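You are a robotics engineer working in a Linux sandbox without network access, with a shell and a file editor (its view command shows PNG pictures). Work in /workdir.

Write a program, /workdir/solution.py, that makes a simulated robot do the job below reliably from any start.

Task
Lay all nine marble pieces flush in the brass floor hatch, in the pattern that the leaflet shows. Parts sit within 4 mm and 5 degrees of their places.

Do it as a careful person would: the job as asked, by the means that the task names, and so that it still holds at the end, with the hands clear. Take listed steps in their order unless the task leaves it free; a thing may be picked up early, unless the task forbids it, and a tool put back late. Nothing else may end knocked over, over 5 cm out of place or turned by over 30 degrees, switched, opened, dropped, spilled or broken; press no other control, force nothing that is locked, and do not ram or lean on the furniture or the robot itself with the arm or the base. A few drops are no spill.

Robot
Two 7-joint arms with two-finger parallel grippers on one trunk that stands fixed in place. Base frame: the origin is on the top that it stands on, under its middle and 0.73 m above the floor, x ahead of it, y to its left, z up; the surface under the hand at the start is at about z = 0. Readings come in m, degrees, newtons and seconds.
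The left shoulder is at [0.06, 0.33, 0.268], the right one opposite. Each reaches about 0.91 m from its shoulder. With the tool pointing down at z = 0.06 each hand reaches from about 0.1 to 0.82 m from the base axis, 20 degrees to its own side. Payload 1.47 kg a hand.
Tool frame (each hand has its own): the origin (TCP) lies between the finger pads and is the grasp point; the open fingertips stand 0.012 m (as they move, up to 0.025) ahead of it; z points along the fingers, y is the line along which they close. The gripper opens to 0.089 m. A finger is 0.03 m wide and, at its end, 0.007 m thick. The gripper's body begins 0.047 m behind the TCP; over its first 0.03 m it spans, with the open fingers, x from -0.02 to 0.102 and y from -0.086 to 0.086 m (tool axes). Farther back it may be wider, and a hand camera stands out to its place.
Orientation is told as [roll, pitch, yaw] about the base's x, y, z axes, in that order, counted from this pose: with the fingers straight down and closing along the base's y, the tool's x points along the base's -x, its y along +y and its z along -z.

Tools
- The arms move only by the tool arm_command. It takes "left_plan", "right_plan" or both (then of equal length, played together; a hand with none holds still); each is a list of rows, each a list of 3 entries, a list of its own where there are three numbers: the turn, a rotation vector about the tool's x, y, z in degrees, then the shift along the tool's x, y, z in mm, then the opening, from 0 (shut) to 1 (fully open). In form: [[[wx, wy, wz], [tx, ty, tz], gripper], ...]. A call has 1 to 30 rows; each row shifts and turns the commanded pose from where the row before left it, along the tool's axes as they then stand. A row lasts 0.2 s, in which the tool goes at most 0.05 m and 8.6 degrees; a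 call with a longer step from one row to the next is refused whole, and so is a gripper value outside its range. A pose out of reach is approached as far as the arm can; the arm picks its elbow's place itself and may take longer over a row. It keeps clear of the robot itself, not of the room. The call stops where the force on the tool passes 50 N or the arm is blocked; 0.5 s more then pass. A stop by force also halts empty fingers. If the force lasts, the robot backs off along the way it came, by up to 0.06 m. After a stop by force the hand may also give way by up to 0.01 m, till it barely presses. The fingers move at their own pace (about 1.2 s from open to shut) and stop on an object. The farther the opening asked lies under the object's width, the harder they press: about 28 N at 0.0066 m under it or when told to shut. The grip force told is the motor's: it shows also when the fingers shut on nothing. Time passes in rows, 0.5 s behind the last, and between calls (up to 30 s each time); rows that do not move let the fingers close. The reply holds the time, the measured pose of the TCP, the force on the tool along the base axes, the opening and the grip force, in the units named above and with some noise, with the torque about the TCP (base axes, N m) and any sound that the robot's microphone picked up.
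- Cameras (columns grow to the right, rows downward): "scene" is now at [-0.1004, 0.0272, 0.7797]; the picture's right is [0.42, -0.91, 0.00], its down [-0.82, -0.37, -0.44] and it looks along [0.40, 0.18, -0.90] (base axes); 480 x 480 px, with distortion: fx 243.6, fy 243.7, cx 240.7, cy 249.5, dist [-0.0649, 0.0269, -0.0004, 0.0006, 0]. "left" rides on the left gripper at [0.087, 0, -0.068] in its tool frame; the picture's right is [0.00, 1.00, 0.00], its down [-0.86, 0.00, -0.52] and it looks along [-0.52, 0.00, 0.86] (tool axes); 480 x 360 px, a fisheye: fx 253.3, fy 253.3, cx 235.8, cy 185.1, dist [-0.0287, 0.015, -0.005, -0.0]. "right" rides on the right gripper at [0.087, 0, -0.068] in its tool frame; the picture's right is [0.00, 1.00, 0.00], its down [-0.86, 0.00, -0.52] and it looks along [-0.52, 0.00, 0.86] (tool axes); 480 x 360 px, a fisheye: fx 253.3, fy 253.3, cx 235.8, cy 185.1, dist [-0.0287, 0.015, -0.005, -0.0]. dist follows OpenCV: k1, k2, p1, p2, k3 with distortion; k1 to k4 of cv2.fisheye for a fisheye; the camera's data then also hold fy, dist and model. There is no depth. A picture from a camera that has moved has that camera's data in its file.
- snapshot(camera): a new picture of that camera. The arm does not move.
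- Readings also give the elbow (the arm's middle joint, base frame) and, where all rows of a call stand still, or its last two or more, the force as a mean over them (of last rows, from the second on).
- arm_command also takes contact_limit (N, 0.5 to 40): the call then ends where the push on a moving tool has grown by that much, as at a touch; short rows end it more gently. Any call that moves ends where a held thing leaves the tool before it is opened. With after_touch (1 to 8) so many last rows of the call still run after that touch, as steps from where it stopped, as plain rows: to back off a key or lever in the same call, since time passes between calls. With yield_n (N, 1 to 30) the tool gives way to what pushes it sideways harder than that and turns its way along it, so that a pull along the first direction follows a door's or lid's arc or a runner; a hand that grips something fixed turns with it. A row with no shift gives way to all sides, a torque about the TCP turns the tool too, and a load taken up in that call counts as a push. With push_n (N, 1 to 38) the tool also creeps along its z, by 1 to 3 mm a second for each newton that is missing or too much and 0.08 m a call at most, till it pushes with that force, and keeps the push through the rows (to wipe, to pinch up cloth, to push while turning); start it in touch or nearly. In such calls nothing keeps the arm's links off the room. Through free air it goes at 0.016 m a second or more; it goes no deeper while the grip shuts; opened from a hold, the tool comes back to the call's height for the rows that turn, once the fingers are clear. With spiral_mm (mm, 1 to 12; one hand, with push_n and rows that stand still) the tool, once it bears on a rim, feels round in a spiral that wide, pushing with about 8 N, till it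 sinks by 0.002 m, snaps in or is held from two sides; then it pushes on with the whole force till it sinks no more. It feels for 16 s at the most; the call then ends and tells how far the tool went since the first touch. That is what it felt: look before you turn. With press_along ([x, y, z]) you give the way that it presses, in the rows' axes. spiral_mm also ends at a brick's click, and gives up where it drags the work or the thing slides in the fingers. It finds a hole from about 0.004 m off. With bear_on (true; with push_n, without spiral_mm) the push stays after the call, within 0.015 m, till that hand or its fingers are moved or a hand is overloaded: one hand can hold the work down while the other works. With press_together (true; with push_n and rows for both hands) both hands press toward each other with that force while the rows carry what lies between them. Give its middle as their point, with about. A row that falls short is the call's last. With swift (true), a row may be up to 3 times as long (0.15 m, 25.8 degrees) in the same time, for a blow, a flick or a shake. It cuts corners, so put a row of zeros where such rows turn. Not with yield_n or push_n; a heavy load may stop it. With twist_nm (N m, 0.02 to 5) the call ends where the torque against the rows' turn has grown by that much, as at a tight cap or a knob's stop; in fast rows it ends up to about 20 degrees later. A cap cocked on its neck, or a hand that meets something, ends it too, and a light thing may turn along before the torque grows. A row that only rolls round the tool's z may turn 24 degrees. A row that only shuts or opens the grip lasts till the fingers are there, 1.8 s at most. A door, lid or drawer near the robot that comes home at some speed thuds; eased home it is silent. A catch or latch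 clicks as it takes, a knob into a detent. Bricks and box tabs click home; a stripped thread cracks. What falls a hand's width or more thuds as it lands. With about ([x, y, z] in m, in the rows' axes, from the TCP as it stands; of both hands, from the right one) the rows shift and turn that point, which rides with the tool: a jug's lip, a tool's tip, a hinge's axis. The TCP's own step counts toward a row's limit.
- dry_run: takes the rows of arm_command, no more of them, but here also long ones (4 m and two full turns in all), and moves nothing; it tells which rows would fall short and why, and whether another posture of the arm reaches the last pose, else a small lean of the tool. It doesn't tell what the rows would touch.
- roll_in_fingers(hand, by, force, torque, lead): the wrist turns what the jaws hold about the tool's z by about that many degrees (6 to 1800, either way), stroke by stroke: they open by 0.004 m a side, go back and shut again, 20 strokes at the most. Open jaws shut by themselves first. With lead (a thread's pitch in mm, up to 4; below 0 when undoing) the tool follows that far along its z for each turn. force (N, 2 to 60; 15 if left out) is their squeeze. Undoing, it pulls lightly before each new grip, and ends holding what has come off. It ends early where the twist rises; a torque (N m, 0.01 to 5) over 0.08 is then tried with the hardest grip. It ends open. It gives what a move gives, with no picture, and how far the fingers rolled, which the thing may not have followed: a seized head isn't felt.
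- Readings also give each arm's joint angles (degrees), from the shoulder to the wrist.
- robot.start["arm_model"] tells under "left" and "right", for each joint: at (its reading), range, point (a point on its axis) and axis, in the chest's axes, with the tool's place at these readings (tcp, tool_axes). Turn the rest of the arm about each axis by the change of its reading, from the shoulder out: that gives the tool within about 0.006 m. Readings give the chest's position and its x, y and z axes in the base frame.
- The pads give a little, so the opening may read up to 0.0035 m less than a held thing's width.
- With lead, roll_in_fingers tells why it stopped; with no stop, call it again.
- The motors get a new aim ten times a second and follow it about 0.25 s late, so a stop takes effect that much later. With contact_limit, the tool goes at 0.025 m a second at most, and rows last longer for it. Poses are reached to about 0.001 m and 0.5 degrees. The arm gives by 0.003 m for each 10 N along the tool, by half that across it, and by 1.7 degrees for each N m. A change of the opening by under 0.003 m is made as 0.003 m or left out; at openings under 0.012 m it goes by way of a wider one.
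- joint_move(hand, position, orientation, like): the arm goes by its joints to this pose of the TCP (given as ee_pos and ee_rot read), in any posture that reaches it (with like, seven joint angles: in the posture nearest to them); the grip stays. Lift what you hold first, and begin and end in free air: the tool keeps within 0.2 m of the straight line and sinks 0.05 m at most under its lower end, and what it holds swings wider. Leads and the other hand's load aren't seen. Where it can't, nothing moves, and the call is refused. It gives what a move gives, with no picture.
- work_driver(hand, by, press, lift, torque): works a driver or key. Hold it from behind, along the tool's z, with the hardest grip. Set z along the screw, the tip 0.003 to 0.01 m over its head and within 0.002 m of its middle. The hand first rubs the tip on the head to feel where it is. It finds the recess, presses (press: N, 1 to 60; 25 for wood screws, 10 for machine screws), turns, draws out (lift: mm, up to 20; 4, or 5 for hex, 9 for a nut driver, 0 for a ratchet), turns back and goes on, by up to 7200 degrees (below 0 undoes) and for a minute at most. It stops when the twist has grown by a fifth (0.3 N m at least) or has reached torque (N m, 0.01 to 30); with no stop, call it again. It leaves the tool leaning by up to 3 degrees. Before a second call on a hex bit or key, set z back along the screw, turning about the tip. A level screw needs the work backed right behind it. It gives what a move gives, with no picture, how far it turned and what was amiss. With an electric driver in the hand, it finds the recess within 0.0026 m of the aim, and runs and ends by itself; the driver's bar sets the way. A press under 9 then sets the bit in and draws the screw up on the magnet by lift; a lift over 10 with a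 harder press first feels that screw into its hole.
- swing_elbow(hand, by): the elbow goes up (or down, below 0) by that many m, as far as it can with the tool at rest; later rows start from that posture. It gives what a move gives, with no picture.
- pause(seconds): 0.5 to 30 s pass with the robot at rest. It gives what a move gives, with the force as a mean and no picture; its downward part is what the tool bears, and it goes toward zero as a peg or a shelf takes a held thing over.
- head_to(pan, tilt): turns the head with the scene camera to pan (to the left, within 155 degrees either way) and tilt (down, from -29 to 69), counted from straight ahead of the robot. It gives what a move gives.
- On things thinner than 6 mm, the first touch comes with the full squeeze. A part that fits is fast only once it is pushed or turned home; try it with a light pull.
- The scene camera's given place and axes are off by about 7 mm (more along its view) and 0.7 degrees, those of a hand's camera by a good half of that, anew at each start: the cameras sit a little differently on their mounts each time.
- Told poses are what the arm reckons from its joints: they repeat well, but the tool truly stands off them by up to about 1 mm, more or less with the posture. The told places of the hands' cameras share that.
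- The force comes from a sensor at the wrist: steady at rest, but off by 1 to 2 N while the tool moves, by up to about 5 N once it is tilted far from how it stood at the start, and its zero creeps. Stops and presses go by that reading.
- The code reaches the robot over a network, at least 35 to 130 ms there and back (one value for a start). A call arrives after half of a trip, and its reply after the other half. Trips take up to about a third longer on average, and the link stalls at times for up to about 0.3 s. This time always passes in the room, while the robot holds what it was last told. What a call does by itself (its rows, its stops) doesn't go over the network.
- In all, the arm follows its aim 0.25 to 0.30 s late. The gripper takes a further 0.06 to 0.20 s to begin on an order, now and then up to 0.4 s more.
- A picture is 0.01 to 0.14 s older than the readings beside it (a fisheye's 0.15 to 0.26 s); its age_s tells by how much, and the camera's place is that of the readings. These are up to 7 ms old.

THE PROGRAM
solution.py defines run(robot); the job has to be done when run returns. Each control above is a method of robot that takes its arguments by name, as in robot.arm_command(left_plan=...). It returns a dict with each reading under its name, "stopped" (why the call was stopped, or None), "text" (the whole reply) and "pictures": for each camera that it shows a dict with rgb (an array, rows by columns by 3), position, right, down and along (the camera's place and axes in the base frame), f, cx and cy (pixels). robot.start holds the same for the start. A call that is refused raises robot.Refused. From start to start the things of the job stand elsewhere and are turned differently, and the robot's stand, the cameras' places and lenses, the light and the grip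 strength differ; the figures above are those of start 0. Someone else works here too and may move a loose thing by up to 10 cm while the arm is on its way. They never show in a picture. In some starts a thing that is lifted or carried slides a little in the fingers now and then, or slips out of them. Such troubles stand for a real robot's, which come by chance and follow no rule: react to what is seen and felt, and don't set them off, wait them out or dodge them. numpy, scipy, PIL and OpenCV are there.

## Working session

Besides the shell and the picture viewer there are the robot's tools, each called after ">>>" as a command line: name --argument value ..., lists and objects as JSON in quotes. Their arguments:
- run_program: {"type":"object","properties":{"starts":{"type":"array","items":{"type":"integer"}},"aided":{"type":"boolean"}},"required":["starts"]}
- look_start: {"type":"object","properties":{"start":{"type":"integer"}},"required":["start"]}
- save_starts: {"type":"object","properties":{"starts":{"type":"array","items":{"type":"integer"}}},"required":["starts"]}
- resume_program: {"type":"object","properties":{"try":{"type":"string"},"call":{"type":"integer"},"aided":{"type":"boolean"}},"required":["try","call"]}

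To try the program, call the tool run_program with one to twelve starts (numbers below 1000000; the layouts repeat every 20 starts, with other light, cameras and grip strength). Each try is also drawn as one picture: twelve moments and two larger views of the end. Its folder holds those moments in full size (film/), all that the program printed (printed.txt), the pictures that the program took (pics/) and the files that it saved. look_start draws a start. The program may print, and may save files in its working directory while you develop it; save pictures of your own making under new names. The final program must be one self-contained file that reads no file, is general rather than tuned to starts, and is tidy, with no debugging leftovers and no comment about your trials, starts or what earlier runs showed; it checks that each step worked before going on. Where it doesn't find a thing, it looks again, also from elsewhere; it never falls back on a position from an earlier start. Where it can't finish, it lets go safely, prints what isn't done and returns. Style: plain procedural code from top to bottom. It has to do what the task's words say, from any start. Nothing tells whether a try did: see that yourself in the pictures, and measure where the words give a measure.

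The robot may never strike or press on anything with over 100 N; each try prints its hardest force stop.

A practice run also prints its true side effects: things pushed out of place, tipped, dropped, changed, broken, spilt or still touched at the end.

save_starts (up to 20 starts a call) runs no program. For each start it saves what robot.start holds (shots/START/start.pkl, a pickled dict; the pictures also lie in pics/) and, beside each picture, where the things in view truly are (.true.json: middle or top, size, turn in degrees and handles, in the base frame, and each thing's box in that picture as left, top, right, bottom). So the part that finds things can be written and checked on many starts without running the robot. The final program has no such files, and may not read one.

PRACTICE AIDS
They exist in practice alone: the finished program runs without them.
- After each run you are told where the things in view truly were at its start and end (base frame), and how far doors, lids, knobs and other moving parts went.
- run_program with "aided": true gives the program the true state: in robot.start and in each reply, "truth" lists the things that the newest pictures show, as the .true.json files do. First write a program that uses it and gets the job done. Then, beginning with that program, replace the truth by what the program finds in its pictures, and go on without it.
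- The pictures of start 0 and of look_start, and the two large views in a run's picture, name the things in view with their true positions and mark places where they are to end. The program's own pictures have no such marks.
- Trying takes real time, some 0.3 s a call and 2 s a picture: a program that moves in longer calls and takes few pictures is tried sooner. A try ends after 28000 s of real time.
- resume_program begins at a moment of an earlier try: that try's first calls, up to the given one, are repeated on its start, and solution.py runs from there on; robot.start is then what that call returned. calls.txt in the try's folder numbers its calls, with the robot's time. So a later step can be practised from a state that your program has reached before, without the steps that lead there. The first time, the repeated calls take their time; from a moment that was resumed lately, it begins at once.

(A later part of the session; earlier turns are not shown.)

```bash
cd /workdir && cat src/e_survey.py src/g_job.py
```

```text
# ---------------------------------------------------------------- getting to know the table

# The leaflet's steps: the kind of piece and its places in the hatch's frame.
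STEPS = [("strip", [pose(62.5 * MM, 0, -THICK / 2, 90), pose(-62.5 * MM, 0, -THICK / 2, -90)]),
         ("strip", [pose(0, 62.5 * MM, -THICK / 2, 180), pose(0, -62.5 * MM, -THICK / 2, 0)]),
         ("white", [pose(25 * MM, -25 * MM, -THICK / 2, -90), pose(-25 * MM, 25 * MM, -THICK / 2, 90)]),
         ("black", [pose(25 * MM, 25 * MM, -THICK / 2, 0), pose(-25 * MM, -25 * MM, -THICK / 2, 180)]),
         ("diamond", [pose(0, 0, -THICK / 2, 45)])]
PLACES = [(step, kind, T) for step, (kind, poses) in enumerate(STEPS) for T in poses]


def in_hatch(T):
    """The base frame's pose of a pose in the hatch's frame."""
    return known["hatch"] @ T


def laid_pieces(but=None):
    return [(PLACES[place][1], in_hatch(PLACES[place][2])) for place in known["laid"] if place != but]


def missing(kind):
    """How many pieces of the kind are neither laid nor known to lie somewhere."""
    return sum(k == kind for _, k, _ in PLACES) - sum(k == kind for k, _ in laid_pieces() + known["loose"])


def spot_hatch(robot):
    """Looks for the hatch and the leaflet with the head turned one way after another. Tells whether it found both."""
    hatch = leaflet = None
    for pan, tilt in ((20, 62), (40, 55), (0, 55), (-25, 55), (15, 40), (25, 69), (5, 69)):
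        known["reading"] = robot.head_to(pan=pan, tilt=tilt)
        view = look_from_head(robot)
        hatch = find_hatch(view) if hatch is None else hatch
        leaflet = find_leaflet(view) if leaflet is None else leaflet
        if hatch is not None and leaflet is not None:
            known.update(hatch=hatch, leaflet=leaflet)
            return True
    return False


def fit_hatch(view, guess, shift):
    return fit([view], EDGES["hatch"], guess, [shift, shift, 0.7 * MM, 0.1, 0.1, 0.5])


def follow_hatch(view, shift=3 * MM):
    """Measures the hatch anew, searching the whole view if it has moved by more than about the shift.

    Tells whether it was seen.
    """
    T, support = fit_hatch(view, known["hatch"], shift)
    if support < 0.6:
        guess = find_hatch(view)
        if guess is None:
            return False
        guess = guess @ pose(yaw=90 * round(wrap(yaw_of(known["hatch"]) - yaw_of(guess)) / 90))
        T, support = fit([view], EDGES["hatch"], guess, [4 * MM, 4 * MM, 3 * MM, 0.1, 0.1, 2])
    if support > 0.5:
        known["hatch"] = level_pose(T, RIM_TOP)
    return support > 0.5


def measure_leaflet(views):
    guesses = [known["leaflet"] @ pose(x, y) for x in np.arange(-0.06, 0.061, 0.015) for y in (-0.03, 0, 0.03)]
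    T, support = max((fit(views, EDGES["leaflet"], guess, [8 * MM, 10 * MM, 0, 0, 0, 3]) for guess in guesses),
                     key=support_of)
    if support > 0.55:
        known["leaflet"] = T


def calibrate(robot, hand):
    """Measures the hand camera's mount on the hatch. Tells whether the views then agree."""
    take_turn(robot, hand)
    known["mount"][hand], views = np.eye(4), []
    for heading, height in ((45, 0.2), (0, 0.1), (90, 0.09), (135, 0.15)):
        x, y, _ = known["hatch"][:3, 3]
        if travel(robot, hand, upright(x, y, height, SIDE[hand] * heading), height):
            views.append(look(robot, hand))
            if len(views) == 1 and not follow_hatch(views[0]):
                return False
    result = fit_mount(views, known["hatch"])
    if result is None:
        return False
    mount, hatch = result
    views = [dict(view, pose=view["pose"] @ mount) for view in views]
    known["mount"][hand], known["hatch"] = mount, hatch
    measure_leaflet(views)
    floor = tones_on(views[0], "white", in_hatch(pose(z=-THICK / 2)))
    if len(floor) > 0:
        known["brass"][hand] = np.median(floor[:, 0] / floor[:, 1])
    return all(apart(fit_hatch(view, hatch, 1.5 * MM)[0], hatch) < 1.5 * MM for view in views)


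def around(T, radius=0.16):
    return T[:2, 3] + np.array([[-radius], [radius]])


def false_finds():
    """The finds that a closer look has twice not borne out."""
    return [(kind, T) for i, (kind, T) in enumerate(known["doubted"])
            if any(k == kind and apart(T, other) < 15 * MM for k, other in known["doubted"][:i])]


def without_leaflet(view):
    """The view with the leaflet blanked out band by band, so that its drawings aren't taken for pieces."""
    for y in np.linspace(-0.175, 0.175, 6):
        view = cover(view, apply(known["leaflet"] @ pose(y=y), LEAFLET * [1, 1 / 6, 1]))
    return view


def note_pieces(views, area=WORKSPACE):
    """Adds the missing pieces that the views show to the loose ones; black first, as it may look white in glare."""
    views = [without_leaflet(view) for view in views]
    for kind in ("strip", "black", "white", "diamond"):
        if missing(kind) > 0:
            found = find_pieces(views, kind, missing(kind), laid_pieces() + known["loose"] + false_finds(), area)
            known["loose"] += [(kind, T) for T in found]


def look_from(robot, hand, stations):
    """Views from those of the stations that the hand can get to."""
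    take_turn(robot, hand)
    known["opening"][hand] = FULL_OPENING
    views = [look(robot, hand) for station in stations if travel(robot, hand, station, min(0.2, station[2, 3]))]
    if not views:
        park(robot, hand)
    return views


def survey(robot, hand, shift=0.0):
    """Looks over the hand's side of the table from three places."""
    side = SIDE[hand]
    stations = [upright(x + shift, known["hatch"][1, 3] + side * (out - 2 * shift), 0.26, side * 90, 20)
                for x, out in ((0.33, 0.17), (0.27, 0.3), (0.33, 0.43))]
    note_pieces(look_from(robot, hand, stations))


def look_around(robot, hand, T):
    """Looks at the table round a pose from two sides."""
    x, y = np.clip(T[0, 3], 0.24, known["leaflet"][0, 3] - 0.06), T[1, 3]
    stations = [upright(x, y, 0.17, SIDE[hand] * heading) for heading in (135, 45)]
    note_pieces(look_from(robot, hand, stations), around(T))


def search(robot, kind):
    """Looks for the missing pieces of a kind from more and more places, beginning under the busy hand."""
    busy = known["busy"]
    for T in (tool_pose(busy), known["hatch"]):
        if missing(kind) > 0:
            look_around(robot, busy, T)
    for shift in (0.0, 0.05, -0.05):
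        for hand in (known["busy"], OTHER[known["busy"]]):
            if missing(kind) > 0:
                survey(robot, hand, shift)
    if missing(kind) > 0:
        known["doubted"] = []
        park(robot, known["busy"])
        note_pieces([look_from_head(robot)])


# ---------------------------------------------------------------- the job

MOST_TRIES = 45


def get_ready(robot):
    """Finds the hatch, sets up both hand cameras and looks for the pieces. Tells whether the hatch was found."""
    for hand in ("left", "right", "left"):
        park(robot, hand)
    if not spot_hatch(robot):
        return False
    for hand in ("right", "left"):
        for _ in range(3):
            if calibrate(robot, hand):
                break
            park(robot, hand)
            spot_hatch(robot)
        survey(robot, hand)
    return True


def empty_places():
    return [place for place in range(len(PLACES)) if place not in known["laid"]]


def carry_out(robot, index, hand, grasp, place):
    kind, T = known["loose"][index]
    take_turn(robot, hand)
    known["opening"][hand] = WIDTH[kind] + JAW_PLAY
    first, *onward = [viewpoint(hand, T @ grasp, number) for number in range(3)] + [T @ grasp]
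    if not travel(robot, hand, first, 0.11, onward=onward):
        known["failed"].append((hand, T @ grasp))
        park(robot, hand)
        return
    held = pick(robot, hand, index, grasp)
    if held is None:
        known["failed"].append((hand, T @ grasp))
    elif place is None:
        set_aside(robot, hand, kind, held)
    else:
        lay(robot, hand, kind, held, place)


def advance(robot):
    """One try at the leaflet's earliest unfinished step. Pieces that lie in the hatch's way come first."""
    step, kind, _ = PLACES[empty_places()[0]]
    places = [place for place in empty_places() if PLACES[place][0] == step]
    if missing(kind) > 0:
        search(robot, kind)
    astray = [i for i, (k, T) in enumerate(known["loose"]) if gap_between(footprint(k, T), hatch_footprint()) < -3 * MM]
    wanted = astray or [i for i, (k, _) in enumerate(known["loose"]) if k == kind]
    for index in wanted:
        if stands(known["loose"][index][1]):
            topple(robot, index)
            return
    for index, place in itertools.product(astray, empty_places()):
        if lies_at(*known["loose"][index], place) and known["pressed"].count(place) < 2:
            known["pressed"].append(place)
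            hand, _ = hover_over(robot, *known["loose"].pop(index))
            if hand is not None:
                make_flush(robot, hand, place)
            return
    plan = best_plan(wanted, places)
    if plan is not None:
        carry_out(robot, *plan)
    elif wanted:
        drag_clear(robot, wanted[0])


def inspect(robot):
    """Looks at the hatch from two sides and takes places that show the wrong colour for empty again."""
    hand = known["busy"]
    x, y, _ = known["hatch"][:3, 3]
    views = look_from(robot, hand, [upright(x, y, 0.13, SIDE[hand] * heading) for heading in (135, 90, 45)])
    if any(follow_hatch(view) for view in views[::-1]):
        known["laid"] = [place for place, (kind, T) in zip(known["laid"], laid_pieces())
                         if any(has_colour(view, kind, T) for view in views)]


def withdraw(robot, hand):
    """Sets down what the hand may still hold, and parks it."""
    width = reading(hand, "gripper_width")
    if width > known["opening"][hand] + 6 * MM:
        creep(robot, hand, [raised(tool_pose(hand), 25 * MM - tool_pose(hand)[2, 3])], 3, 3 * MM)
        set_opening(robot, hand, width + JAW_PLAY)
    park(robot, hand)


def run(robot):
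    known.update(reading=robot.start, busy="left", hatch=None, leaflet=None,
                 loose=[], laid=[], doubted=[], failed=[], pressed=[], dragged=[],
                 opening={hand: FULL_OPENING for hand in SIDE}, mount={hand: np.eye(4) for hand in SIDE},
                 brass={hand: BRASS_REDNESS for hand in SIDE})
    try:
        for _ in range(MOST_TRIES if get_ready(robot) else 0):
            advance(robot)
            if not empty_places():
                inspect(robot)
            if not empty_places():
                break
    except robot.Refused as refusal:
        print("The robot refused a call:", refusal)
    for hand in (known["busy"], OTHER[known["busy"]]):
        withdraw(robot, hand)
    if known["hatch"] is None:
        print("Not done: the hatch or the leaflet was not found, and no piece is laid.")
    elif empty_places():
        print("Not done: these pieces are not laid:", ", ".join(PLACES[place][1] for place in empty_places()))
    else:
        print("All nine pieces are laid.")
```

```bash
cd /workdir && cat src/f_handle.py
```

```text
# ---------------------------------------------------------------- choosing a piece and a grasp

JAW_PLAY = 10 * MM
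# The fingertips take only the top of a piece, so that its lower part can enter the hatch.
GRIP_DEPTH = 9 * MM
# Leans of the tool and depths of the grip: for cramped spots, and for pieces that lie half sunk between others.
OTHER_GRIPS = [(lean, 12 * MM) for lean in (15, -15, 30, 45)] + [(0, 5 * MM)]
# How far off its middle a piece may be taken.
OFFSETS = {"strip": MM * np.arange(-45, 46, 15), "white": MM * np.arange(-12, 13, 12),
           "black": MM * np.arange(-12, 13, 12), "diamond": [0.0]}


def grasp_pose(kind, turn, offset=0.0, lean=0.0, depth=GRIP_DEPTH):
    """The tool's pose in a piece's frame, with the fingertips that deep below the piece's top."""
    tip = THICK / 2 - depth + 15 * MM * abs(np.sin(np.radians(lean)))
    return pose(yaw=turn) @ pose(offset, 0, tip, 0, lean) @ pose(z=fingertip_reach(WIDTH[kind])) @ DOWN


def finger_points(kind):
    """The room that the fingers need beside a piece, as points in the tool frame."""
    half, tip = WIDTH[kind] / 2, fingertip_reach(WIDTH[kind])
    pad = lattice((-15 * MM, 15 * MM), (half + MM, half + JAW_PLAY / 2 + 8 * MM), (tip, tip - 24 * MM), 6 * MM)
    return np.vstack([pad, pad * [1, -1, 1]])


def trouble(hand, tool):
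    """The awkwardness of a tool pose, and more for each failure with the wrist there or in that very pose."""
    near = [T for h, T in known["failed"] if h == hand and np.linalg.norm(wrist_of(T) - wrist_of(tool)) < 25 * MM]
    return awkwardness(hand, tool) + sum(2 + 1.5 * (mismatch(T, tool) < 20 * MM) for T in near)


def spins(kind):
    """The turns that leave a kind's outline as it is."""
    return [pose(yaw=turn) for turn in ((0, 90, 180, 270) if kind == "diamond" else (0,))]


def others_than(index):
    return laid_pieces() + known["loose"][:index] + known["loose"][index + 1:]


def turns_of(kind):
    return (0, 180) if kind == "strip" else (0, 90, 180, 270)


def room_for_fingers(kind, tool, others):
    return room_by_pieces(apply(tool, finger_points(kind)), others)


def grasps_of(kind, T, others, grips):
    """The grasps on a piece that have room for the fingers, as (cost, grasp)."""
    grasps = []
    for turn, offset, (lean, depth) in itertools.product(turns_of(kind), OFFSETS[kind], grips):
        grasp = grasp_pose(kind, turn, offset, lean, depth)
        room = room_for_fingers(kind, T @ grasp, others)
        if room > 0:
            cost = 2 * max(0.0, 1 - room / (5 * MM)) + 80 * abs(offset) + abs(lean) / 30 + 3 * (depth < GRIP_DEPTH)
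            grasps.append((cost + tilt_of(T) / 100, grasp))
    return grasps


def hatch_footprint():
    return apply(known["hatch"], at_height(RIM_OUTER * SQUARE, 0.0))[:, :2]


def best_plan(indices, places):
    """The best way to take one of the loose pieces to one of the places, as (piece, hand, grasp, place).

    A piece that can't go straight there is first fetched to a better spot; its place is then None.
    """
    plans = []
    for index in indices:
        kind, T = known["loose"][index]
        for grips, targets in (([(0, GRIP_DEPTH)], [p for p in places if PLACES[p][1] == kind]), (OTHER_GRIPS, [])):
            for cost, grasp in grasps_of(kind, T, others_than(index), grips):
                for hand in SIDE:
                    pick = cost + trouble(hand, T @ grasp) + 0.3 * (hand != known["busy"])
                    plans.append((pick + 8, index, hand, grasp, None))
                    for place in targets if pick < np.inf else ():
                        put = min(trouble(hand, in_hatch(PLACES[place][2] @ S @ grasp)) for S in spins(kind))
                        plans.append((pick + put, index, hand, grasp, place))
    best = min(plans, key=lambda plan: plan[0], default=(np.inf,))
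    return best[1:] if best[0] < np.inf else None


# ---------------------------------------------------------------- picking

def sight_piece(views, index):
    """Measures a loose piece anew. Tells whether it still lies where it was thought to."""
    kind, before = known["loose"][index]
    T, support = fit_piece(views[-1:], kind, before, any_way_round=len(views) == 1)
    if support < 0.55 or sum(not has_colour(view, kind, T) for view in views) > 1:
        known["doubted"].append(known["loose"].pop(index))
        note_pieces(views[-1:], around(before))
        return False
    T = fit_piece(views, kind, T)[0] if len(views) > 1 else T
    known["loose"][index] = (kind, T)
    return mismatch(level_pose(before, 0.0), level_pose(T, 0.0)) < 25 * MM and not stands(T)


def at_rest(T):
    """The pose of a flat piece with its height set to that of the table's or a board's top, if it is near."""
    z = min((THICK / 2, THICK), key=lambda level: abs(level - T[2, 3]))
    return level_pose(T, z) if tilt_of(T) < 0.5 and abs(z - T[2, 3]) < 3 * MM else T


def holding(hand, kind):
    return known["opening"][hand] < WIDTH[kind] and abs(reading(hand, "gripper_width") - WIDTH[kind] + MM) < 4 * MM


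def viewpoint(hand, tool, number):
    """The poses to look from on the way to a grasp: from either side of the piece, then from close by."""
    distance, swing = ((0.11, 30), (0.07, -30), (0.04, 0))[number]
    wrist = wrist_angle(hand, tool)
    swung = backed_off(tool, distance) @ pose(yaw=wrist - np.clip(wrist + swing, 0, 360))
    return swung if awkwardness(hand, swung) < np.inf else backed_off(tool, distance)


def pick(robot, hand, index, grasp):
    """Takes a piece that the hand hovers over. Gives its pose in the tool frame, or None."""
    kind, views = known["loose"][index][0], []
    for number in range(3):
        if number > 0:
            move(robot, hand, [viewpoint(hand, known["loose"][index][1] @ grasp, number)], settle=1)
        views.append(look(robot, hand))
        if not sight_piece(views, index):
            return None
    tool = at_rest(known["loose"][index][1]) @ grasp
    if creep(robot, hand, [backed_off(tool, 14 * MM)], 4, 15 * MM):
        creep(robot, hand, [tool])
    if mismatch(tool_pose(hand), tool) < 4 * MM:
        set_opening(robot, hand, WIDTH[kind] - 12 * MM)
        if holding(hand, kind):
            slide = step_of(inverse(tool) @ tool_pose(hand)) * [1, 0, 1, 0, 1, 0]
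            move(robot, hand, [backed_off(tool, 12 * MM)], step=6 * MM)
            if holding(hand, kind):
                del known["loose"][index]
                return inverse(grasp @ nudge(slide))
        set_opening(robot, hand, WIDTH[kind] + JAW_PLAY)
    move(robot, hand, [backed_off(tool_pose(hand), 45 * MM)])
    return None


def sight_held(view, kind, held):
    """Measures how the piece sits in the fingers, where it may have slid or pivoted. None if it isn't seen."""
    tool, axes = view["tool"], np.abs(held[:3, :3].T)
    best = (None, 0.45)
    for slide, sag, pivot, roll, bonus in ((1.0, 2.5, 1.5, 0.5, 0.0), (4, 4, 7, 3, -0.06)):
        doubt = np.concatenate([axes @ [slide, 0.7, sag] * MM, axes @ [roll, pivot, 0.5]])
        T, support = fit([dict(view, clear=view["lens"])], EDGES[kind], tool @ held, doubt)
        seen = inverse(tool) @ T
        if support + bonus > best[1] and seen[2, 3] > held[2, 3] - 3 * MM:
            best = (seen, support + bonus)
    return best[0]


def let_go(robot, hand, kind):
    """Opens just so far that the piece slides down between the pads, and withdraws."""
    set_opening(robot, hand, WIDTH[kind] + 2.5 * MM)
    set_opening(robot, hand, WIDTH[kind] + 8 * MM)
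    move(robot, hand, [backed_off(tool_pose(hand), 22 * MM)], step=11 * MM)


def put_down(robot, hand, kind, held):
    """Lowers the held piece onto whatever lies under it and lets go."""
    tool = tool_pose(hand)
    if creep(robot, hand, [raised(tool, THICK + 6 * MM - (tool @ held)[2, 3])], 2.5, 4 * MM):
        creep(robot, hand, [raised(tool, THICK / 2 - 2 * MM - (tool @ held)[2, 3])], 2.5)
    if holding(hand, kind):
        known["loose"].append((kind, tool_pose(hand) @ held))
    let_go(robot, hand, kind)


def set_aside(robot, hand, kind, held):
    """Puts the held piece down on the nearest free spot where it is easy to take upright."""
    now = tool_pose(hand) @ held
    things = [footprint(k, T) for k, T in known["loose"]] + [hatch_footprint()]
    spots = []
    for x in np.arange(0.18, 0.45, 0.015):
        for y in known["hatch"][1, 3] + np.arange(-0.36, 0.36, 0.015):
            for yaw in (yaw_of(now), yaw_of(now) + wrap(90 - yaw_of(now), 180)):
                T = pose(x, y, THICK, yaw)
                room = min(gap_between(footprint(kind, T), other) for other in things)
                if room > 22 * MM:
                    ease = min(awkwardness(h, T @ grasp_pose(kind, turn)) for h in SIDE for turn in (0, 180))
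                    cost = ease + awkwardness(hand, T @ inverse(held)) + 3 * mismatch(now, T) - 10 * min(room, 0.04)
                    spots.append((cost, T @ inverse(held)))
    for _, tool in sorted(spots, key=lambda spot: spot[0])[:40:4]:
        if travel(robot, hand, raised(tool, 30 * MM), tool[2, 3] + 40 * MM, apply(held, corners(kind)), [tool]):
            break
        if not holding(hand, kind):
            return
    put_down(robot, hand, kind, held)


# ---------------------------------------------------------------- laying

# How far toward the middle of the hatch the pieces of each step enter, where there is room for that.
ENTRY_MARGIN = MM * np.array([2.0, 0.0, 2.5, 0.0, 0.0])
# Where a push on a piece's inner faces ends, in the piece's frame; x points back from the face.
PUSH_ENDS = {"strip": [pose(0, 11 * MM, 0, 90)],
             "white": [pose(-22.5 * MM, 2 * MM, 0, 180), pose(2 * MM, -22.5 * MM, 0, -90)],
             "black": [pose(-13.5 * MM, -13.5 * MM, 0, -135)], "diamond": []}
SHUT_TIPS = lattice((-15 * MM, 15 * MM), (-7 * MM, 7 * MM), (fingertip_reach(0.0), 0.0), 5 * MM)


def inward(T, by):
    return pose(*(-by * unit(T[:2, 3]))) @ T


def align(robot, hand, kind, held, target):
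    """Brings the held piece to hover over the target, a pose in the hatch's frame.

    The first look is from further up and in, where the piece hides none of the hatch's walls.
    Gives the piece's pose in the tool frame, or None where it can't be laid as it is held.
    """
    for attempt in range(6):
        tool = in_hatch(target) @ inverse(held)
        hover = raised(tool, THICK + 4 * MM)
        way = mismatch(hover, tool_pose(hand))
        if tilt_of(tool) > 8:
            return None
        if attempt > 0 and way < 3 * MM:
            return held
        close = attempt > 0 and way < 40 * MM
        if close:
            arrived = move(robot, hand, [raised(hover, 5 * MM), hover], 4 * MM, settle=1, contact_limit=4)
        else:
            overview = raised(in_hatch(inward(target, 12 * MM)) @ inverse(held), 2 * THICK + 4 * MM)
            arrived = travel(robot, hand, overview, CARRY_HEIGHT, apply(held, corners(kind)), [tool])
        if not arrived or not holding(hand, kind):
            return None
        view = look(robot, hand)
        held = sight_held(view, kind, held)
        if held is None:
            return None
        if not follow_hatch(cover(view, apply(view["tool"] @ held, corners(kind))), 1.2 * MM if close else 3 * MM):
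            return None
    return None


def seat(robot, hand, kind, goal):
    """Lowers the held piece to the goal, giving way to what pushes it sideways. Tells whether it got there."""
    move(robot, hand, [raised_to(goal, tool_pose(hand)[2, 3] - MM)], settle=3)
    free = wrench(hand)
    creep(robot, hand, [goal])
    aim, felt, stalls = goal.copy(), np.zeros(6), 0
    for push in range(12):
        x, y, z = tool_pose(hand)[:3, 3]
        aim = pose(yaw=2 * felt[5]) @ aim
        aim[:3, 3] = x + 0.25 * MM * felt[0], y + 0.25 * MM * felt[1], max(goal[2, 3], z - (2.2 + 0.15 * push) * MM)
        move(robot, hand, [aim], 1.5 * MM, settle=3)
        felt, height = wrench(hand) - free, tool_pose(hand)[2, 3]
        sideways, tipping = np.linalg.norm(felt[:2]), np.linalg.norm(felt[3:5])
        stalls = stalls + 1 if height > z - 0.2 * MM else 0
        if not holding(hand, kind) or tipping > 0.27 or felt[2] > 13:
            return False
        if height < goal[2, 3] + 1.2 * MM and felt[2] < 3.5 and sideways < 2.5 and tipping < 0.12:
            return True
        if stalls == 3:
            break
    return False


def fingertip(T, heading, height):
    """The tool's pose with its shut fingertips over a pose in the hatch's frame, that high over the rim."""
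    x, y, _ = in_hatch(T)[:3, 3]
    return upright(x, y, RIM_TOP + height + fingertip_reach(0.0), heading)


def press_home(robot, hand, place):
    """Presses on a place with shut fingers. Tells whether a piece lies there level with the rim."""
    flush = fingertip(inward(PLACES[place][2], 2 * MM), heading_of(tool_pose(hand)), 0.0)
    set_opening(robot, hand, 0.0)
    creep(robot, hand, [raised(flush, 18 * MM), raised(flush, 8 * MM)], 4, 5 * MM)
    for force in (10, 22):
        creep(robot, hand, [raised(flush, -force * 0.35 * MM)], force)
        proud = tool_pose(hand)[2, 3] - flush[2, 3]
        if proud < 1.5 * MM:
            break
    move(robot, hand, [raised(flush, max(proud, 0.0) + 12 * MM)])
    return abs(proud) < 1.8 * MM


def snug(robot, hand, place):
    """Pushes a piece in the hatch out against the rim or the border, wherever the fingertips fit beside it.

    Tells whether it got there.
    """
    _, kind, T = PLACES[place]
    for face in PUSH_ENDS[kind]:
        ways = []
        for turn, half in ((90, 7 * MM), (-90, 7 * MM), (0, 15 * MM), (180, 15 * MM)):
            heading = yaw_of(in_hatch(T @ face)) + turn
            start, end = (fingertip(T @ face @ pose(x=half + gap), heading, -7 * MM) for gap in (12 * MM, 0.0))
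            if room_by_pieces(apply(start, SHUT_TIPS), laid_pieces(but=place)) > 2 * MM:
                ways.append((awkwardness(hand, end) + 5 * mismatch(start, tool_pose(hand)), start, end))
        cost, start, end = min(ways, key=lambda way: way[0], default=(np.inf, None, None))
        if cost == np.inf:
            continue
        known["opening"][hand] = 0.0
        over = raised(start, 19 * MM)
        if not travel(robot, hand, over, over[2, 3], onward=[start]):
            continue
        if creep(robot, hand, [start], 4, 3 * MM):
            for _ in range(3):
                if creep(robot, hand, [end], 6) or apart(tool_pose(hand), end) < 2 * MM:
                    break
        short = np.linalg.norm((tool_pose(hand) - end)[:3, 3])
        move(robot, hand, [pose(*(0.25 * (start - end)[:3, 3])) @ raised(tool_pose(hand), by) for by in (0.0, 19 * MM)])
        if short > 4 * MM:
            return False
    return True


def make_flush(robot, hand, place):
    """Presses the piece under the hand home and pushes it outward; where both work, its place counts as filled."""
    move(robot, hand, [raised_to(tool_pose(hand), RIM_TOP + THICK + 30 * MM)])
    if press_home(robot, hand, place) and snug(robot, hand, place):
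        known["laid"].append(place)


def lay(robot, hand, kind, held, place):
    """Brings the held piece into its place and lets go of it there, or else somewhere safe."""
    step, _, T = PLACES[place]
    entry = inward(T, ENTRY_MARGIN[step])
    spin = min(spins(kind), key=lambda S: trouble(hand, in_hatch(entry @ S) @ inverse(held)))
    tips = box([-15 * MM, 15 * MM], [-WIDTH[kind] / 2, WIDTH[kind] / 2], [fingertip_reach(WIDTH[kind])])
    for x, y in MM * np.array([(0, 0), (0, 0), (1.5, 0), (-1.5, 0), (0, 1.5), (0, -1.5)]):
        target = entry @ pose(x, y) @ spin
        seen = align(robot, hand, kind, held, target)
        if seen is None:
            break
        held = seen
        tool = in_hatch(target) @ inverse(held)
        lift = RIM_TOP + 1.5 * MM - apply(tool, tips)[:, 2].min()
        if lift > THICK - 3 * MM:
            break
        if seat(robot, hand, kind, raised(tool, lift)):
            let_go(robot, hand, kind)
        if not holding(hand, kind):
            break
        move(robot, hand, [raised_to(tool_pose(hand), tool[2, 3] + THICK + 8 * MM)], 5 * MM)
    if holding(hand, kind):
        known["failed"].append((hand, in_hatch(T @ spin) @ inverse(held)))
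        set_aside(robot, hand, kind, held)
        for other in known["laid"]:
            snug(robot, hand, other)
    elif apart(tool_pose(hand) @ held, in_hatch(T)) < 10 * MM:
        make_flush(robot, hand, place)


# ---------------------------------------------------------------- pieces that went astray

def lies_at(kind, T, place):
    """Whether a loose piece lies in a place, or is about to drop into it."""
    _, wanted, goal = PLACES[place]
    turn = min(abs(wrap(yaw_of(in_hatch(goal @ S)) - yaw_of(T))) for S in spins(wanted))
    return kind == wanted and apart(T, in_hatch(goal)) < 9 * MM and turn < 10 and T[2, 3] < RIM_TOP + 3 * MM


def hover_over(robot, kind, T):
    """Brings shut fingertips over a piece's middle. Gives the hand and the tool's pose at the touch, or None twice."""
    x, y, z = upper_face(kind, T)[:3, 3]
    ways = [(hand, upright(x, y, z + fingertip_reach(0.0), yaw_of(T) + turn)) for hand in SIDE for turn in (0, 180)]
    hand, tool = min(ways, key=lambda way: trouble(*way) + 0.3 * (way[0] != known["busy"]))
    if awkwardness(hand, tool) == np.inf:
        return None, None
    take_turn(robot, hand)
    known["opening"][hand] = 0.0
    arrived = travel(robot, hand, raised(tool, 25 * MM), 0.1, onward=[tool])
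    known["failed"].append((hand, tool))
    return (hand, tool) if arrived else (None, None)


def touch(robot, kind, T):
    """Sets shut fingertips on a piece. Gives the hand, or None where it doesn't get there or feels nothing."""
    hand, tool = hover_over(robot, kind, T)
    if hand is None:
        known["doubted"].append((kind, T))
    elif creep(robot, hand, [raised(tool, -10 * MM if stands(T) else -5 * MM)], 3, 2 * MM):
        known["doubted"] += [(kind, T)] * 2
        move(robot, hand, [raised(tool, 25 * MM)])
    else:
        return hand
    return None


def waist_of(kind):
    return at_height(along_outline(OUTLINE[kind], 8 * MM)[0], 0.0)


def best_drag(kind, T, others):
    """The shortest free way to where a piece leaves room for the fingers, other than those already tried."""
    waist = waist_of(kind)

    def gain(shift):
        moved = pose(*shift) @ T
        fingers = max(room_for_fingers(kind, moved @ grasp_pose(kind, turn, offset), others) - 0.05 * abs(offset)
                      for turn in turns_of(kind)[:2] for offset in OFFSETS[kind])
        way = min(room_by_pieces(apply(pose(*(shift * share)) @ T, waist), others) for share in (0.3, 0.6, 1))
        leaflet = room_by_leaflet(apply(moved, waist)) - 20 * MM
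        tried = sum(apart(T, start) < 20 * MM and unit(shift) @ unit(past) > 0.5 for start, past in known["dragged"])
        return min(fingers, 5 * MM) + 3 * min(way, leaflet, 0.0) - 0.08 * np.linalg.norm(shift) - 15 * MM * tried

    headings = np.append(yaw_of(T) + np.arange(0, 360, 22.5), yaw_of(known["hatch"]) + np.arange(0, 360, 90))
    shifts = [length * MM * pose(yaw=heading)[:2, 0] for length in (8, 16, 24, 35, 50, 70) for heading in headings]
    return max(shifts, key=gain)


def drag_clear(robot, index):
    """Drags a piece that leaves no room for the fingers by its top."""
    shift = best_drag(*known["loose"][index], others_than(index))
    kind, T = known["loose"].pop(index)
    hand = touch(robot, kind, T)
    if hand is not None:
        known["dragged"].append((T, shift))
        pressed = raised(tool_pose(hand), -2 * MM)
        move(robot, hand, [pressed], settle=1)
        move(robot, hand, [pose(*(1.25 * shift)) @ pressed], 3 * MM, contact_limit=15)
        move(robot, hand, [raised(tool_pose(hand), 30 * MM)])


def topple(robot, index):
    """Pushes a piece that stands on its side over by its upper edge, toward where it has more room."""
    others = others_than(index)
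    kind, T = known["loose"].pop(index)

    def room(way):
        points = np.vstack([apply(T, waist_of(kind)) + by * way for by in (15 * MM, 35 * MM)])
        return min(room_by_pieces(points, others), room_by_leaflet(points))

    way = max((T[:3, 2], -T[:3, 2]), key=room)
    hand = touch(robot, kind, T)
    if hand is not None:
        over = raised(tool_pose(hand), 6 * MM)
        behind = pose(*(-22 * MM * way)) @ over
        if creep(robot, hand, [over, behind], 4, 4 * MM):
            creep(robot, hand, [raised(behind, -10 * MM)])
            creep(robot, hand, [pose(*(32 * MM * way)) @ raised(tool_pose(hand), MM)], 6)
        move(robot, hand, [raised(tool_pose(hand), 30 * MM)])
```

```bash
cd /workdir && cat dev.py hooks.py watch.py mkexp.py e8.py e9.py build.sh ev q; ls
```

```text
import pickle,glob,time,json
from PIL import Image
for f in sorted(glob.glob('/workdir/src/[a-z]_*.py')): exec(compile(open(f).read(),f,'exec'))
DOWN=np.diag([-1.,1,-1,1])
def tool_of(r,h):
    a=r[h+'_ee_rot']; return pose(*r[h+'_ee_pos'],yaw=a[2],pitch=a[1],roll=a[0])@DOWN
def lview(l,mount=np.eye(4)):
    h=l['hand']
    if h=='scene': return make_view(l['pic'])
    return make_view(l['pic'],mount,tool_of(l['r'],h),l['r'][h+'_gripper_width'])
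def draw(view,items,S=3,crop=None,mask=True):
    im=cv2.resize(view['image'],None,fx=S,fy=S,interpolation=cv2.INTER_CUBIC).clip(0,255).astype(np.uint8)
    if mask:
        c,_=cv2.findContours(cv2.resize(view['clear'],None,fx=S,fy=S,interpolation=cv2.INTER_NEAREST),cv2.RETR_LIST,cv2.CHAIN_APPROX_NONE); cv2.drawContours(im,c,-1,(0,160,255),1)
    for edges,T in items:
        e=trace(view,edges,T,3)[3]
        for u in to_pixels(view,apply(T,e[:,0])): cv2.circle(im,tuple(np.round(((u+0.5)*S-0.5)*8).astype(int)),8,(0,255,0),-1,cv2.LINE_AA,3)
    if crop:
        u=(to_pixels(view,items[0][1][:3,3])*S).astype(int); im=np.pad(im,((crop,crop),(crop,crop),(0,0))); u=np.clip(u,0,[im.shape[1]-2*crop,im.shape[0]-2*crop]); im=im[u[1]:u[1]+2*crop,u[0]:u[0]+2*crop]
    return im
def sheet(ims,n,name='v/a.png'):
    ims=list(ims); ims+=[ims[0]*0]*(-len(ims)%n)
    Image.fromarray(np.vstack([np.hstack(ims[i:i+n]) for i in range(0,len(ims),n)])).save('/workdir/'+name)
def desc(T):
    e=Rotation.from_matrix(T[:3,:3]).as_euler('xyz',degrees=True)
    return '[%.2f %.2f %.2f] yaw %.2f roll %.2f pitch %.2f'%(*(T[:3,3]*1000),e[2],e[0],e[1])
KIND={'amber border strip':'strip','white marble tile':'white','black marble tile':'black','amber diamond':'diamond'}
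def load(run):
    L=pickle.load(open(glob.glob('/workdir/runs/%s*/log.pkl'%run)[0],'rb'))
    for l in L: l['pic']['rgb']=cv2.imdecode(l['pic']['rgb'],1)
    return {l['n']:l for l in L}
def kview(l): return dict(lview(l,l['known']['mount'].get(l['hand'],np.eye(4))),brass=l['known'].get('brass',{}).get(l['hand'],1.13))
def zoom(l,u,v,r=50,S=8,g=0.6):
    im=np.pad(l['pic']['rgb'],((r,r),(r,r),(0,0)))[v:v+2*r,u:u+2*r].astype(np.float32)
    return (255*(cv2.resize(im,None,fx=S,fy=S,interpolation=cv2.INTER_CUBIC).clip(0,255)/255)**g).astype(np.uint8)


# ---- development recorder
import pickle as _pk, time as _tm, traceback as _tb, sys as _sys
_LOG=[]; _N=[0]; _TRUTH=[None]
_KIND={'amber border strip':'strip','white marble tile':'white','black marble tile':'black','amber diamond':'diamond','floor hatch':'hatch','leaflet':'leaflet'}
def _d(T):
    if isinstance(T,np.ndarray) and T.shape==(4,4):
        if T[2,2]<0: T=T@DOWN
        e=Rotation.from_matrix(T[:3,:3]).as_euler('xyz',degrees=True)
        return '[%.1f %.1f %.1f|y%.1f r%.1f p%.1f]'%(*(T[:3,3]*1000),e[2],e[0],e[1])
    if isinstance(T,dict): return 'view%s'%T.get('n','') if 'image' in T else '{'+', '.join('%s:%s'%(k,_d(v)) for k,v in T.items())+'}'
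    if isinstance(T,(list,tuple)): return '('+', '.join(_d(x) for x in T)+')'
    if isinstance(T,(float,np.floating)): return '%.4g'%T
    if isinstance(T,np.ndarray): return str(np.round(T,4).tolist()) if T.size<4 else 'arr'
    if hasattr(T,'Refused'): return ''
    return str(T)
class _Rob:
    def __init__(s,r): s.r=r; s.start=r.start; s.Refused=r.Refused
    def __getattr__(s,name):
        def f(**kw):
            out=getattr(s.r,name)(**kw); _N[0]+=1
            if name=='snapshot':
                h=kw['camera']
                _LOG.append(dict(n=_N[0],hand=h,tag=_sys._getframe(2).f_code.co_name,pic=out['pictures'][h],truth=out.get('truth'),r={k:v for k,v in known['reading'].items() if k not in('pictures','text','truth')},
                    known=_pk.loads(_pk.dumps({k:v for k,v in known.items() if k!='reading'}))))
                if out.get('truth'):
                    now={}
                    for t in out['truth']:
                        if t['name'] in _KIND: now[(_KIND[t['name']],tuple(t['centre']),t['yaw'],t['tilt'])]=1
                    if _TRUTH[0] is None: _TRUTH[0]={}
                    new=[k for k in now if k not in _TRUTH[0]]; _TRUTH[0].update(now)
                    if new: print('   #%d TRUTH'%_N[0],new)
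            elif name=='dry_run':
                if 'fall short' in out['text']: print('   #%d dry'%_N[0],out['text'][:200])
            elif name in('arm_command','joint_move'):
                h=kw.get('hand') or ('left' if 'left_plan' in kw else 'right')
                if out['stopped'] or 'sound' in out['text'] or 'heard' in out['text'] or 'fall short' in out['text'] or 'fell short' in out['text']:
                    print('   #%d'%_N[0],name,h,out[h+'_ee_pos'],'w',out[h+'_gripper_width'],'F',out[h+'_wrist_force'],(out['stopped'] or '')[:110],[l for l in out['text'].split('\n') if 'sound' in l or 'heard' in l or 'short' in l])
            return out
        return f
def _watch(name,after=None):
    g=globals()[name]
    def f(*a,**k):
        r=g(*a,**k)
        print('#%d'%_N[0],name,_d([x for x in a if not isinstance(x,_Rob)]),'->',_d(r),after() if after else '')
        return r
    globals()[name]=f
_make=make_view
def make_view(*a,**k):
    return dict(_make(*a,**k),n=_N[0])
for _n,_a in _WATCH: 
    if _n in globals(): _watch(_n,_a)
_run=run
def run(robot):
    t=_tm.time()
    try: _run(_Rob(robot))
    except Exception: print(_tb.format_exc())
    print('END calls',_N[0],'real',round(_tm.time()-t),'laid',known['laid'])
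    for l in _LOG: l['pic']=dict(l['pic'],rgb=cv2.imencode('.png',l['pic']['rgb'])[1])
    _pk.dump(_LOG,open('log.pkl','wb'))
    print(' '*3000)

_H=lambda:_d(inverse(in_hatch(np.eye(4)))@tool_pose(known['busy']))
_WATCH=[('spot_hatch',lambda:_d([known['hatch'],known['leaflet']])),('calibrate',lambda:_d([known['mount'],known['hatch'],known['leaflet']])),('note_pieces',lambda:_d(known['loose'])),
 ('sight_piece',lambda:_d(_PF[0])),('pick',None),('sight_held',None),('follow_hatch',lambda:_d(known['hatch'])),('best_plan',None),('lay',lambda:_d(known['laid'])),('set_aside',lambda:_d(known['loose'][-1:])),
 ('seat',None),('press_home',None),('snug',None),('search',None),('inspect',lambda:_d(known['laid'])),
 ('creep',lambda:_H()+' w%.4f'%reading(known['busy'],'gripper_width')+str(reading(known['busy'],'wrist_force'))),('drag_clear',None),('unwind',lambda:str([reading(h,'joint angles') for h in SIDE])+str([reading(h,'ee_pos') for h in SIDE])),('topple',None),('touch',None),('best_drag',None),('raise_elbow',lambda:str(reading(known['busy'],'joint angles'))),('advance',lambda:'='*20)]
_PF=[None]; _fp=fit_piece
def fit_piece(*a,**k):
    _PF[0]=_fp(*a,**k); return _PF[0]
_wr=wrench
def wrench(h):
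    w=_wr(h); print('      w',_H(),np.round(w,2).tolist()); return w
"""usage: mkexp.py RUN CALL expfile  -> solution.py that restores `known` from that run's log and runs exp's run()"""
import sys,pickle,glob,base64,subprocess
run,call,exp=sys.argv[1],int(sys.argv[2]),sys.argv[3]
L=pickle.load(open(glob.glob('/workdir/runs/%s*/log.pkl'%run)[0],'rb'))
l=[l for l in L if l['n']<=call][-1]
src=''.join(open(f).read() for f in sorted(glob.glob('/workdir/src/[a-z]_*.py')))
k=dict(l['known'],reading=l['r'])
src+='\nimport pickle,base64\nknown.update(pickle.loads(base64.b64decode(%r)))\n'%base64.b64encode(pickle.dumps(k))
src+=open(exp).read()+open('/workdir/watch.py').read()+open('/workdir/hooks.py').read()
open('/workdir/solution.py','w').write(src)


def run(robot):
    for _ in range(8):
        advance(robot)
        if not empty_places():
            inspect(robot)
        if not empty_places():
            break
    for hand in (known["busy"], OTHER[known["busy"]]):
        withdraw(robot, hand)


def run(robot):
    known["reading"] = robot.start
    known["laid"] = [0, 1]
    known["busy"] = "left"
    known["loose"] = [p for p in known["loose"]]
    print(_d(known["loose"]))
    for _ in range(2):
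        advance(robot)
    take_turn(robot, "right")
    for hand in (known["busy"], OTHER[known["busy"]]):
        withdraw(robot, hand)
#!/bin/bash
cd /workdir; cat src/[a-z]_*.py > solution.py
if [ "$1" = dev ]; then cat watch.py hooks.py >> solution.py; fi
python3 -m py_compile solution.py && wc -l solution.py
#!/bin/bash
# ev RUN : notable events of each try
for d in /workdir/runs/$1_start*; do s=${d##*start}; echo "== $s"; /workdir/p $1 $s | grep -E "left the tool|dry |set_aside|drag|END|search|Traceback|Error|seat.*False|press_home.*False|snug.*False|pick.*None|best_plan.*None|sight_held.*None|follow_hatch.*False|calibrate.*False|Not done|refused|arm_command" | grep -v "TOUCH" | cut -c1-${W:-150} | awk '/ dry /{n++; if(n%6!=1) next} {print}'; done
#!/bin/bash
# q RUN START fromcall tocall
W=${W:-230} /workdir/p $1 $2 | awk -v a=$3 -v b=$4 '{ if (match($0,/#[0-9]+/)) { n=substr($0,RSTART+1,RLENGTH-1)+0 } if (n>=a && n<=b) print }'
__pycache__
build.sh
cam.py
clean_v23.py
col.pkl
cs.py
dev.py
dims.py
e1.py
e2.py
e3.py
e4.py
e5.py
e6.py
e7.py
e8.py
e9.py
ev
ev025.py
feat.pkl
gaps.py
hat.pkl
hat2.pkl
held.pkl
hooks.py
lint.py
m025.py
mkexp.py
off.py
old
p
pics
probe_base.py
q
runs
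shots
solution.py
src
src_bak19
src_bak21
src_bak23
src_bak25
start0
stress.py
sub.py
t1.py
t10.py
t107.py
t11.py
t12.py
t13.py
t14.py
t15.py
t2.py
t20.py
t21.py
t22.py
t23.py
t24.py
t25.py
t26.py
t27.py
t28.py
t29.py
t3.py
t30.py
t31.py
t32.py
t33.py
t34.py
t35.py
t36.out
t36.py
t37.py
t38.py
t39.py
t4.py
t5.py
t6.py
t7.py
t8.py
t9.py
v
va.py
vb.py
vc.py
vd.py
watch.py
```

```bash
cd /workdir && cp -r src src_bak27 && W=200 ./q 027 114 170 260 | grep -v '^      w' | head -120
```

```text
#171 sight_piece ((view167, view169, view171), 5) -> True ([230.5 380.0 17.0|y-90.2], 0.7989)
#172 creep (left, ([230.6 410.0 53.9|y-90.2]), 4, 0.015) -> True [-122.1 231.9 32.3|y-87.9 r-0.2 p0.0] w0.0339[0.0, 0.0, 0.2]
#173 creep (left, ([230.6 410.0 39.9|y-90.2])) -> True [-122.0 232.4 17.9|y-87.4 r0.3 p0.1] w0.0339[0.1, 0.3, 0.4]
#175 pick (left, 5, [-30.0 0.0 23.9|y0.0]) -> [-30.0 0.0 23.8|y0.0 r0.0 p-0.2] 
#178 raise_elbow (left) -> None [28.4, -30.8, -18.6, 171.8, -14.7, 38.5, 113.6]
   #182 TRUTH [('strip', (0.341, 0.122, 0.05), -3.0, 0)]
#182 sight_held (view182, strip, [-30.0 0.0 23.8|y0.0 r0.0 p-0.2]) -> [-30.2 -1.2 23.4|y0.4 r-0.1 p0.3] 
#182 follow_hatch (view182, 0.003) -> True [342.3 171.9 22.0|y-2.4]
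   #184 TRUTH [('strip', (0.34, 0.111, 0.034), -2.0, 1)]
#184 sight_held (view184, strip, [-30.2 -1.2 23.4|y0.4 r-0.1 p0.3]) -> [-30.1 -1.1 23.4|y0.6 r-0.2 p0.5] 
#184 follow_hatch (view184, 0.0012) -> False [342.3 171.9 22.0|y-2.4]
#187 creep (left, ([330.2 52.0 45.8|y-2.1 r-0.1 p0.1]), 2.5, 0.004) -> True [-7.5 -119.7 24.1|y0.3 r-0.1 p0.2] w0.0243[0.3, 0.5, -0.7]
   #188 arm_command left [0.3302, 0.0519, 0.0399] w 0.0243 F [-0.2, 0.3, 0.1] TOUCH
#188 creep (left, ([330.2 52.0 29.8|y-2.1 r-0.1 p0.1]), 2.5) -> False [-7.1 -120.4 17.9|y0.4 r-0.1 p0.2] w0.0243[-0.2, 0.3, 0.1]
#191 set_aside (left, strip, [-30.0 0.0 23.8|y0.0 r0.0 p-0.2]) -> None ((strip, [360.1 50.8 16.0|y-2.0 r-0.1 p-0.0]))
#194 creep (left, ([317.9 172.9 39.2|y-2.4]), 4, 0.003) -> True [-23.4 -0.1 17.4|y0.0 r0.0 p0.1] w0.0000[-0.1, -0.1, 0.4]
#195 creep (left, ([305.9 173.4 39.2|y-2.4]), 6) -> True [-35.7 -0.7 17.4|y0.1 r0.0 p-0.2] w0.0000[3.3, 1.0, 0.6]
#196 snug (left, 1) -> True 
#199 creep (left, ([366.8 170.8 39.2|y-2.4]), 4, 0.003) -> True [24.0 0.7 17.0|y0.0 r0.0 p0.1] w0.0000[0.2, 0.1, 0.3]
#200 creep (left, ([378.8 170.3 39.2|y-2.4]), 6) -> True [35.9 -0.3 16.6|y0.0 r0.2 p-0.3] w0.0000[-0.9, 0.2, 0.9]
#201 snug (left, 0) -> True 
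#204 creep (left, ([343.7 204.3 39.2|y-2.4]), 4, 0.003) -> True [-0.4 32.7 16.7|y0.0 r0.0 p0.1] w0.0000[0.2, 0.2, 0.2]
#205 creep (left, ([344.2 216.3 39.2|y-2.4]), 6) -> True [0.7 44.4 17.4|y0.0 r0.0 p0.1] w0.0000[0.2, -0.1, 0.0]
#206 snug (left, 2) -> True 
#206 lay (left, strip, [-30.0 0.0 23.8|y0.0 r0.0 p-0.2], 3) -> None (1, 0, 2)
#206 advance () -> None ====================
#206 best_plan ((5), (3)) -> (5, left, [0.0 0.0 23.9|y0.0], 3) 
   #209 TRUTH [('strip', (0.36, 0.059, 0.012), -7.0, 29)]
#209 sight_piece ((view209), 5) -> True ([354.2 52.2 26.8|y-7.6], 0.5593)
#211 sight_piece ((view209, view211), 5) -> True ([357.4 58.3 17.1|y-7.5 r-20.2 p0.7], 0.6511)
#213 sight_piece ((view209, view211, view213), 5) -> True ([360.1 57.3 12.0|y-7.7 r-28.2 p-0.4], 0.8007)
   #214 arm_command left [0.363, 0.0764, 0.0507] w 0.0339 F [-0.3, 0.6, 0.4] the force on the tool passed its limit at 73 N (the readings are from after the  []
#214 creep (left, ([362.3 75.1 45.5|y-7.7 r-28.2 p-0.4]), 4, 0.015) -> False [24.7 -94.5 28.7|y-5.4 r-26.8 p-0.1] w0.0339[-0.3, 0.6, 0.4]
#215 pick (left, 5, [0.0 0.0 23.9|y0.0]) -> None 
#215 advance () -> None ====================
#215 best_plan ((5), (3)) -> (5, left, [30.0 0.0 23.9|y0.0], 3) 
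#218 sight_piece ((view218), 5) -> True ([359.7 59.7 18.9|y-8.5 r-18.3 p2.1], 0.7845)
#220 sight_piece ((view218, view220), 5) -> True ([360.0 57.4 11.6|y-7.5 r-27.5 p-0.6], 0.7872)
#222 sight_piece ((view218, view220, view222), 5) -> True ([359.8 57.6 11.8|y-7.5 r-28.3 p-0.4], 0.8055)
   #223 arm_command left [0.3925, 0.0737, 0.0512] w 0.0339 F [-0.2, 0.2, 1.8] TOUCH
#223 creep (left, ([391.7 71.6 45.4|y-7.5 r-28.3 p-0.4]), 4, 0.015) -> False [54.3 -95.9 29.2|y-5.1 r-27.4 p-0.7] w0.0339[-0.2, 0.2, 1.8]
#224 pick (left, 5, [30.0 0.0 23.9|y0.0]) -> None 
#224 advance () -> None ====================
#224 best_plan ((5), (3)) -> (5, right, [30.0 0.0 23.9|y0.0], 3) 
#228 raise_elbow (left) -> None [-28.9, -39.1, -20.5, 136.6, -13.1, 81.1, -133.1]
#230 raise_elbow (right) -> None [1.0, -47.4, 8.4, 142.9, 6.4, 84.4, -83.7]
   #233 TRUTH [('strip', (0.346, 0.235, 0.014), 178.0, 0)]
#233 sight_piece ((view233), 5) -> True ([359.9 62.1 21.7|y-8.6 r-21.8 p4.7], 0.7968)
#235 sight_piece ((view233, view235), 5) -> True ([360.8 60.3 13.1|y-7.2 r-27.5 p0.3], 0.8629)
#237 sight_piece ((view233, view235, view237), 5) -> True ([360.9 60.1 12.9|y-7.3 r-26.9 p0.6], 0.8675)
   #238 arm_command right [0.3939, 0.0759, 0.0504] w 0.0344 F [0.2, -0.4, 0.1] TOUCH
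#238 creep (right, ([393.2 73.3 46.4|y-7.3 r-26.9 p0.6]), 4, 0.015) -> False [55.6 -93.7 28.4|y-4.6 r-26.6 p0.2] w0.0344[0.2, -0.4, 0.1]
#239 pick (right, 5, [30.0 0.0 23.9|y0.0]) -> None 
#239 advance () -> None ====================
#239 best_plan ((5), (3)) -> (5, right, [45.0 0.0 27.9|y0.0], None) 
#242 sight_piece ((view242), 5) -> True ([361.3 59.5 12.0|y-7.2 r-28.6 p0.5], 0.8707)
#244 sight_piece ((view242, view244), 5) -> True ([361.2 59.6 12.5|y-7.2 r-28.0 p0.3], 0.8354)
#246 sight_piece ((view242, view244, view246), 5) -> True ([361.3 59.5 12.4|y-7.1 r-27.3 p0.2], 0.7913)
   #247 arm_command right [0.4085, 0.0726, 0.0511] w 0.0344 F [0.0, -0.4, 0.4] TOUCH
#247 creep (right, ([408.5 72.9 49.6|y-7.1 r-27.3 p0.2]), 4, 0.015) -> False [70.3 -96.4 29.1|y-4.5 r-27.4 p0.0] w0.0344[0.0, -0.4, 0.4]
#248 pick (right, 5, [45.0 0.0 27.9|y0.0]) -> None 
#248 advance () -> None ====================
#248 best_plan ((5), (3)) -> (5, left, [45.0 -0.0 23.9|y180.0], 3) 
#252 raise_elbow (right) -> None [-30.4, -39.0, -19.6, 136.7, -12.6, 81.1, -133.8]
#254 raise_elbow (left) -> None [-9.1, -49.2, 15.2, 142.7, 11.4, 85.7, -89.9]
#257 sight_piece ((view257), 5) -> True ([359.7 56.7 10.5|y-8.1 r-30.0 p-0.4], 0.9201)
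#259 sight_piece ((view257, view259), 5) -> True ([360.8 57.4 11.4|y-7.4 r-28.9 p-1.2], 0.7972)
```

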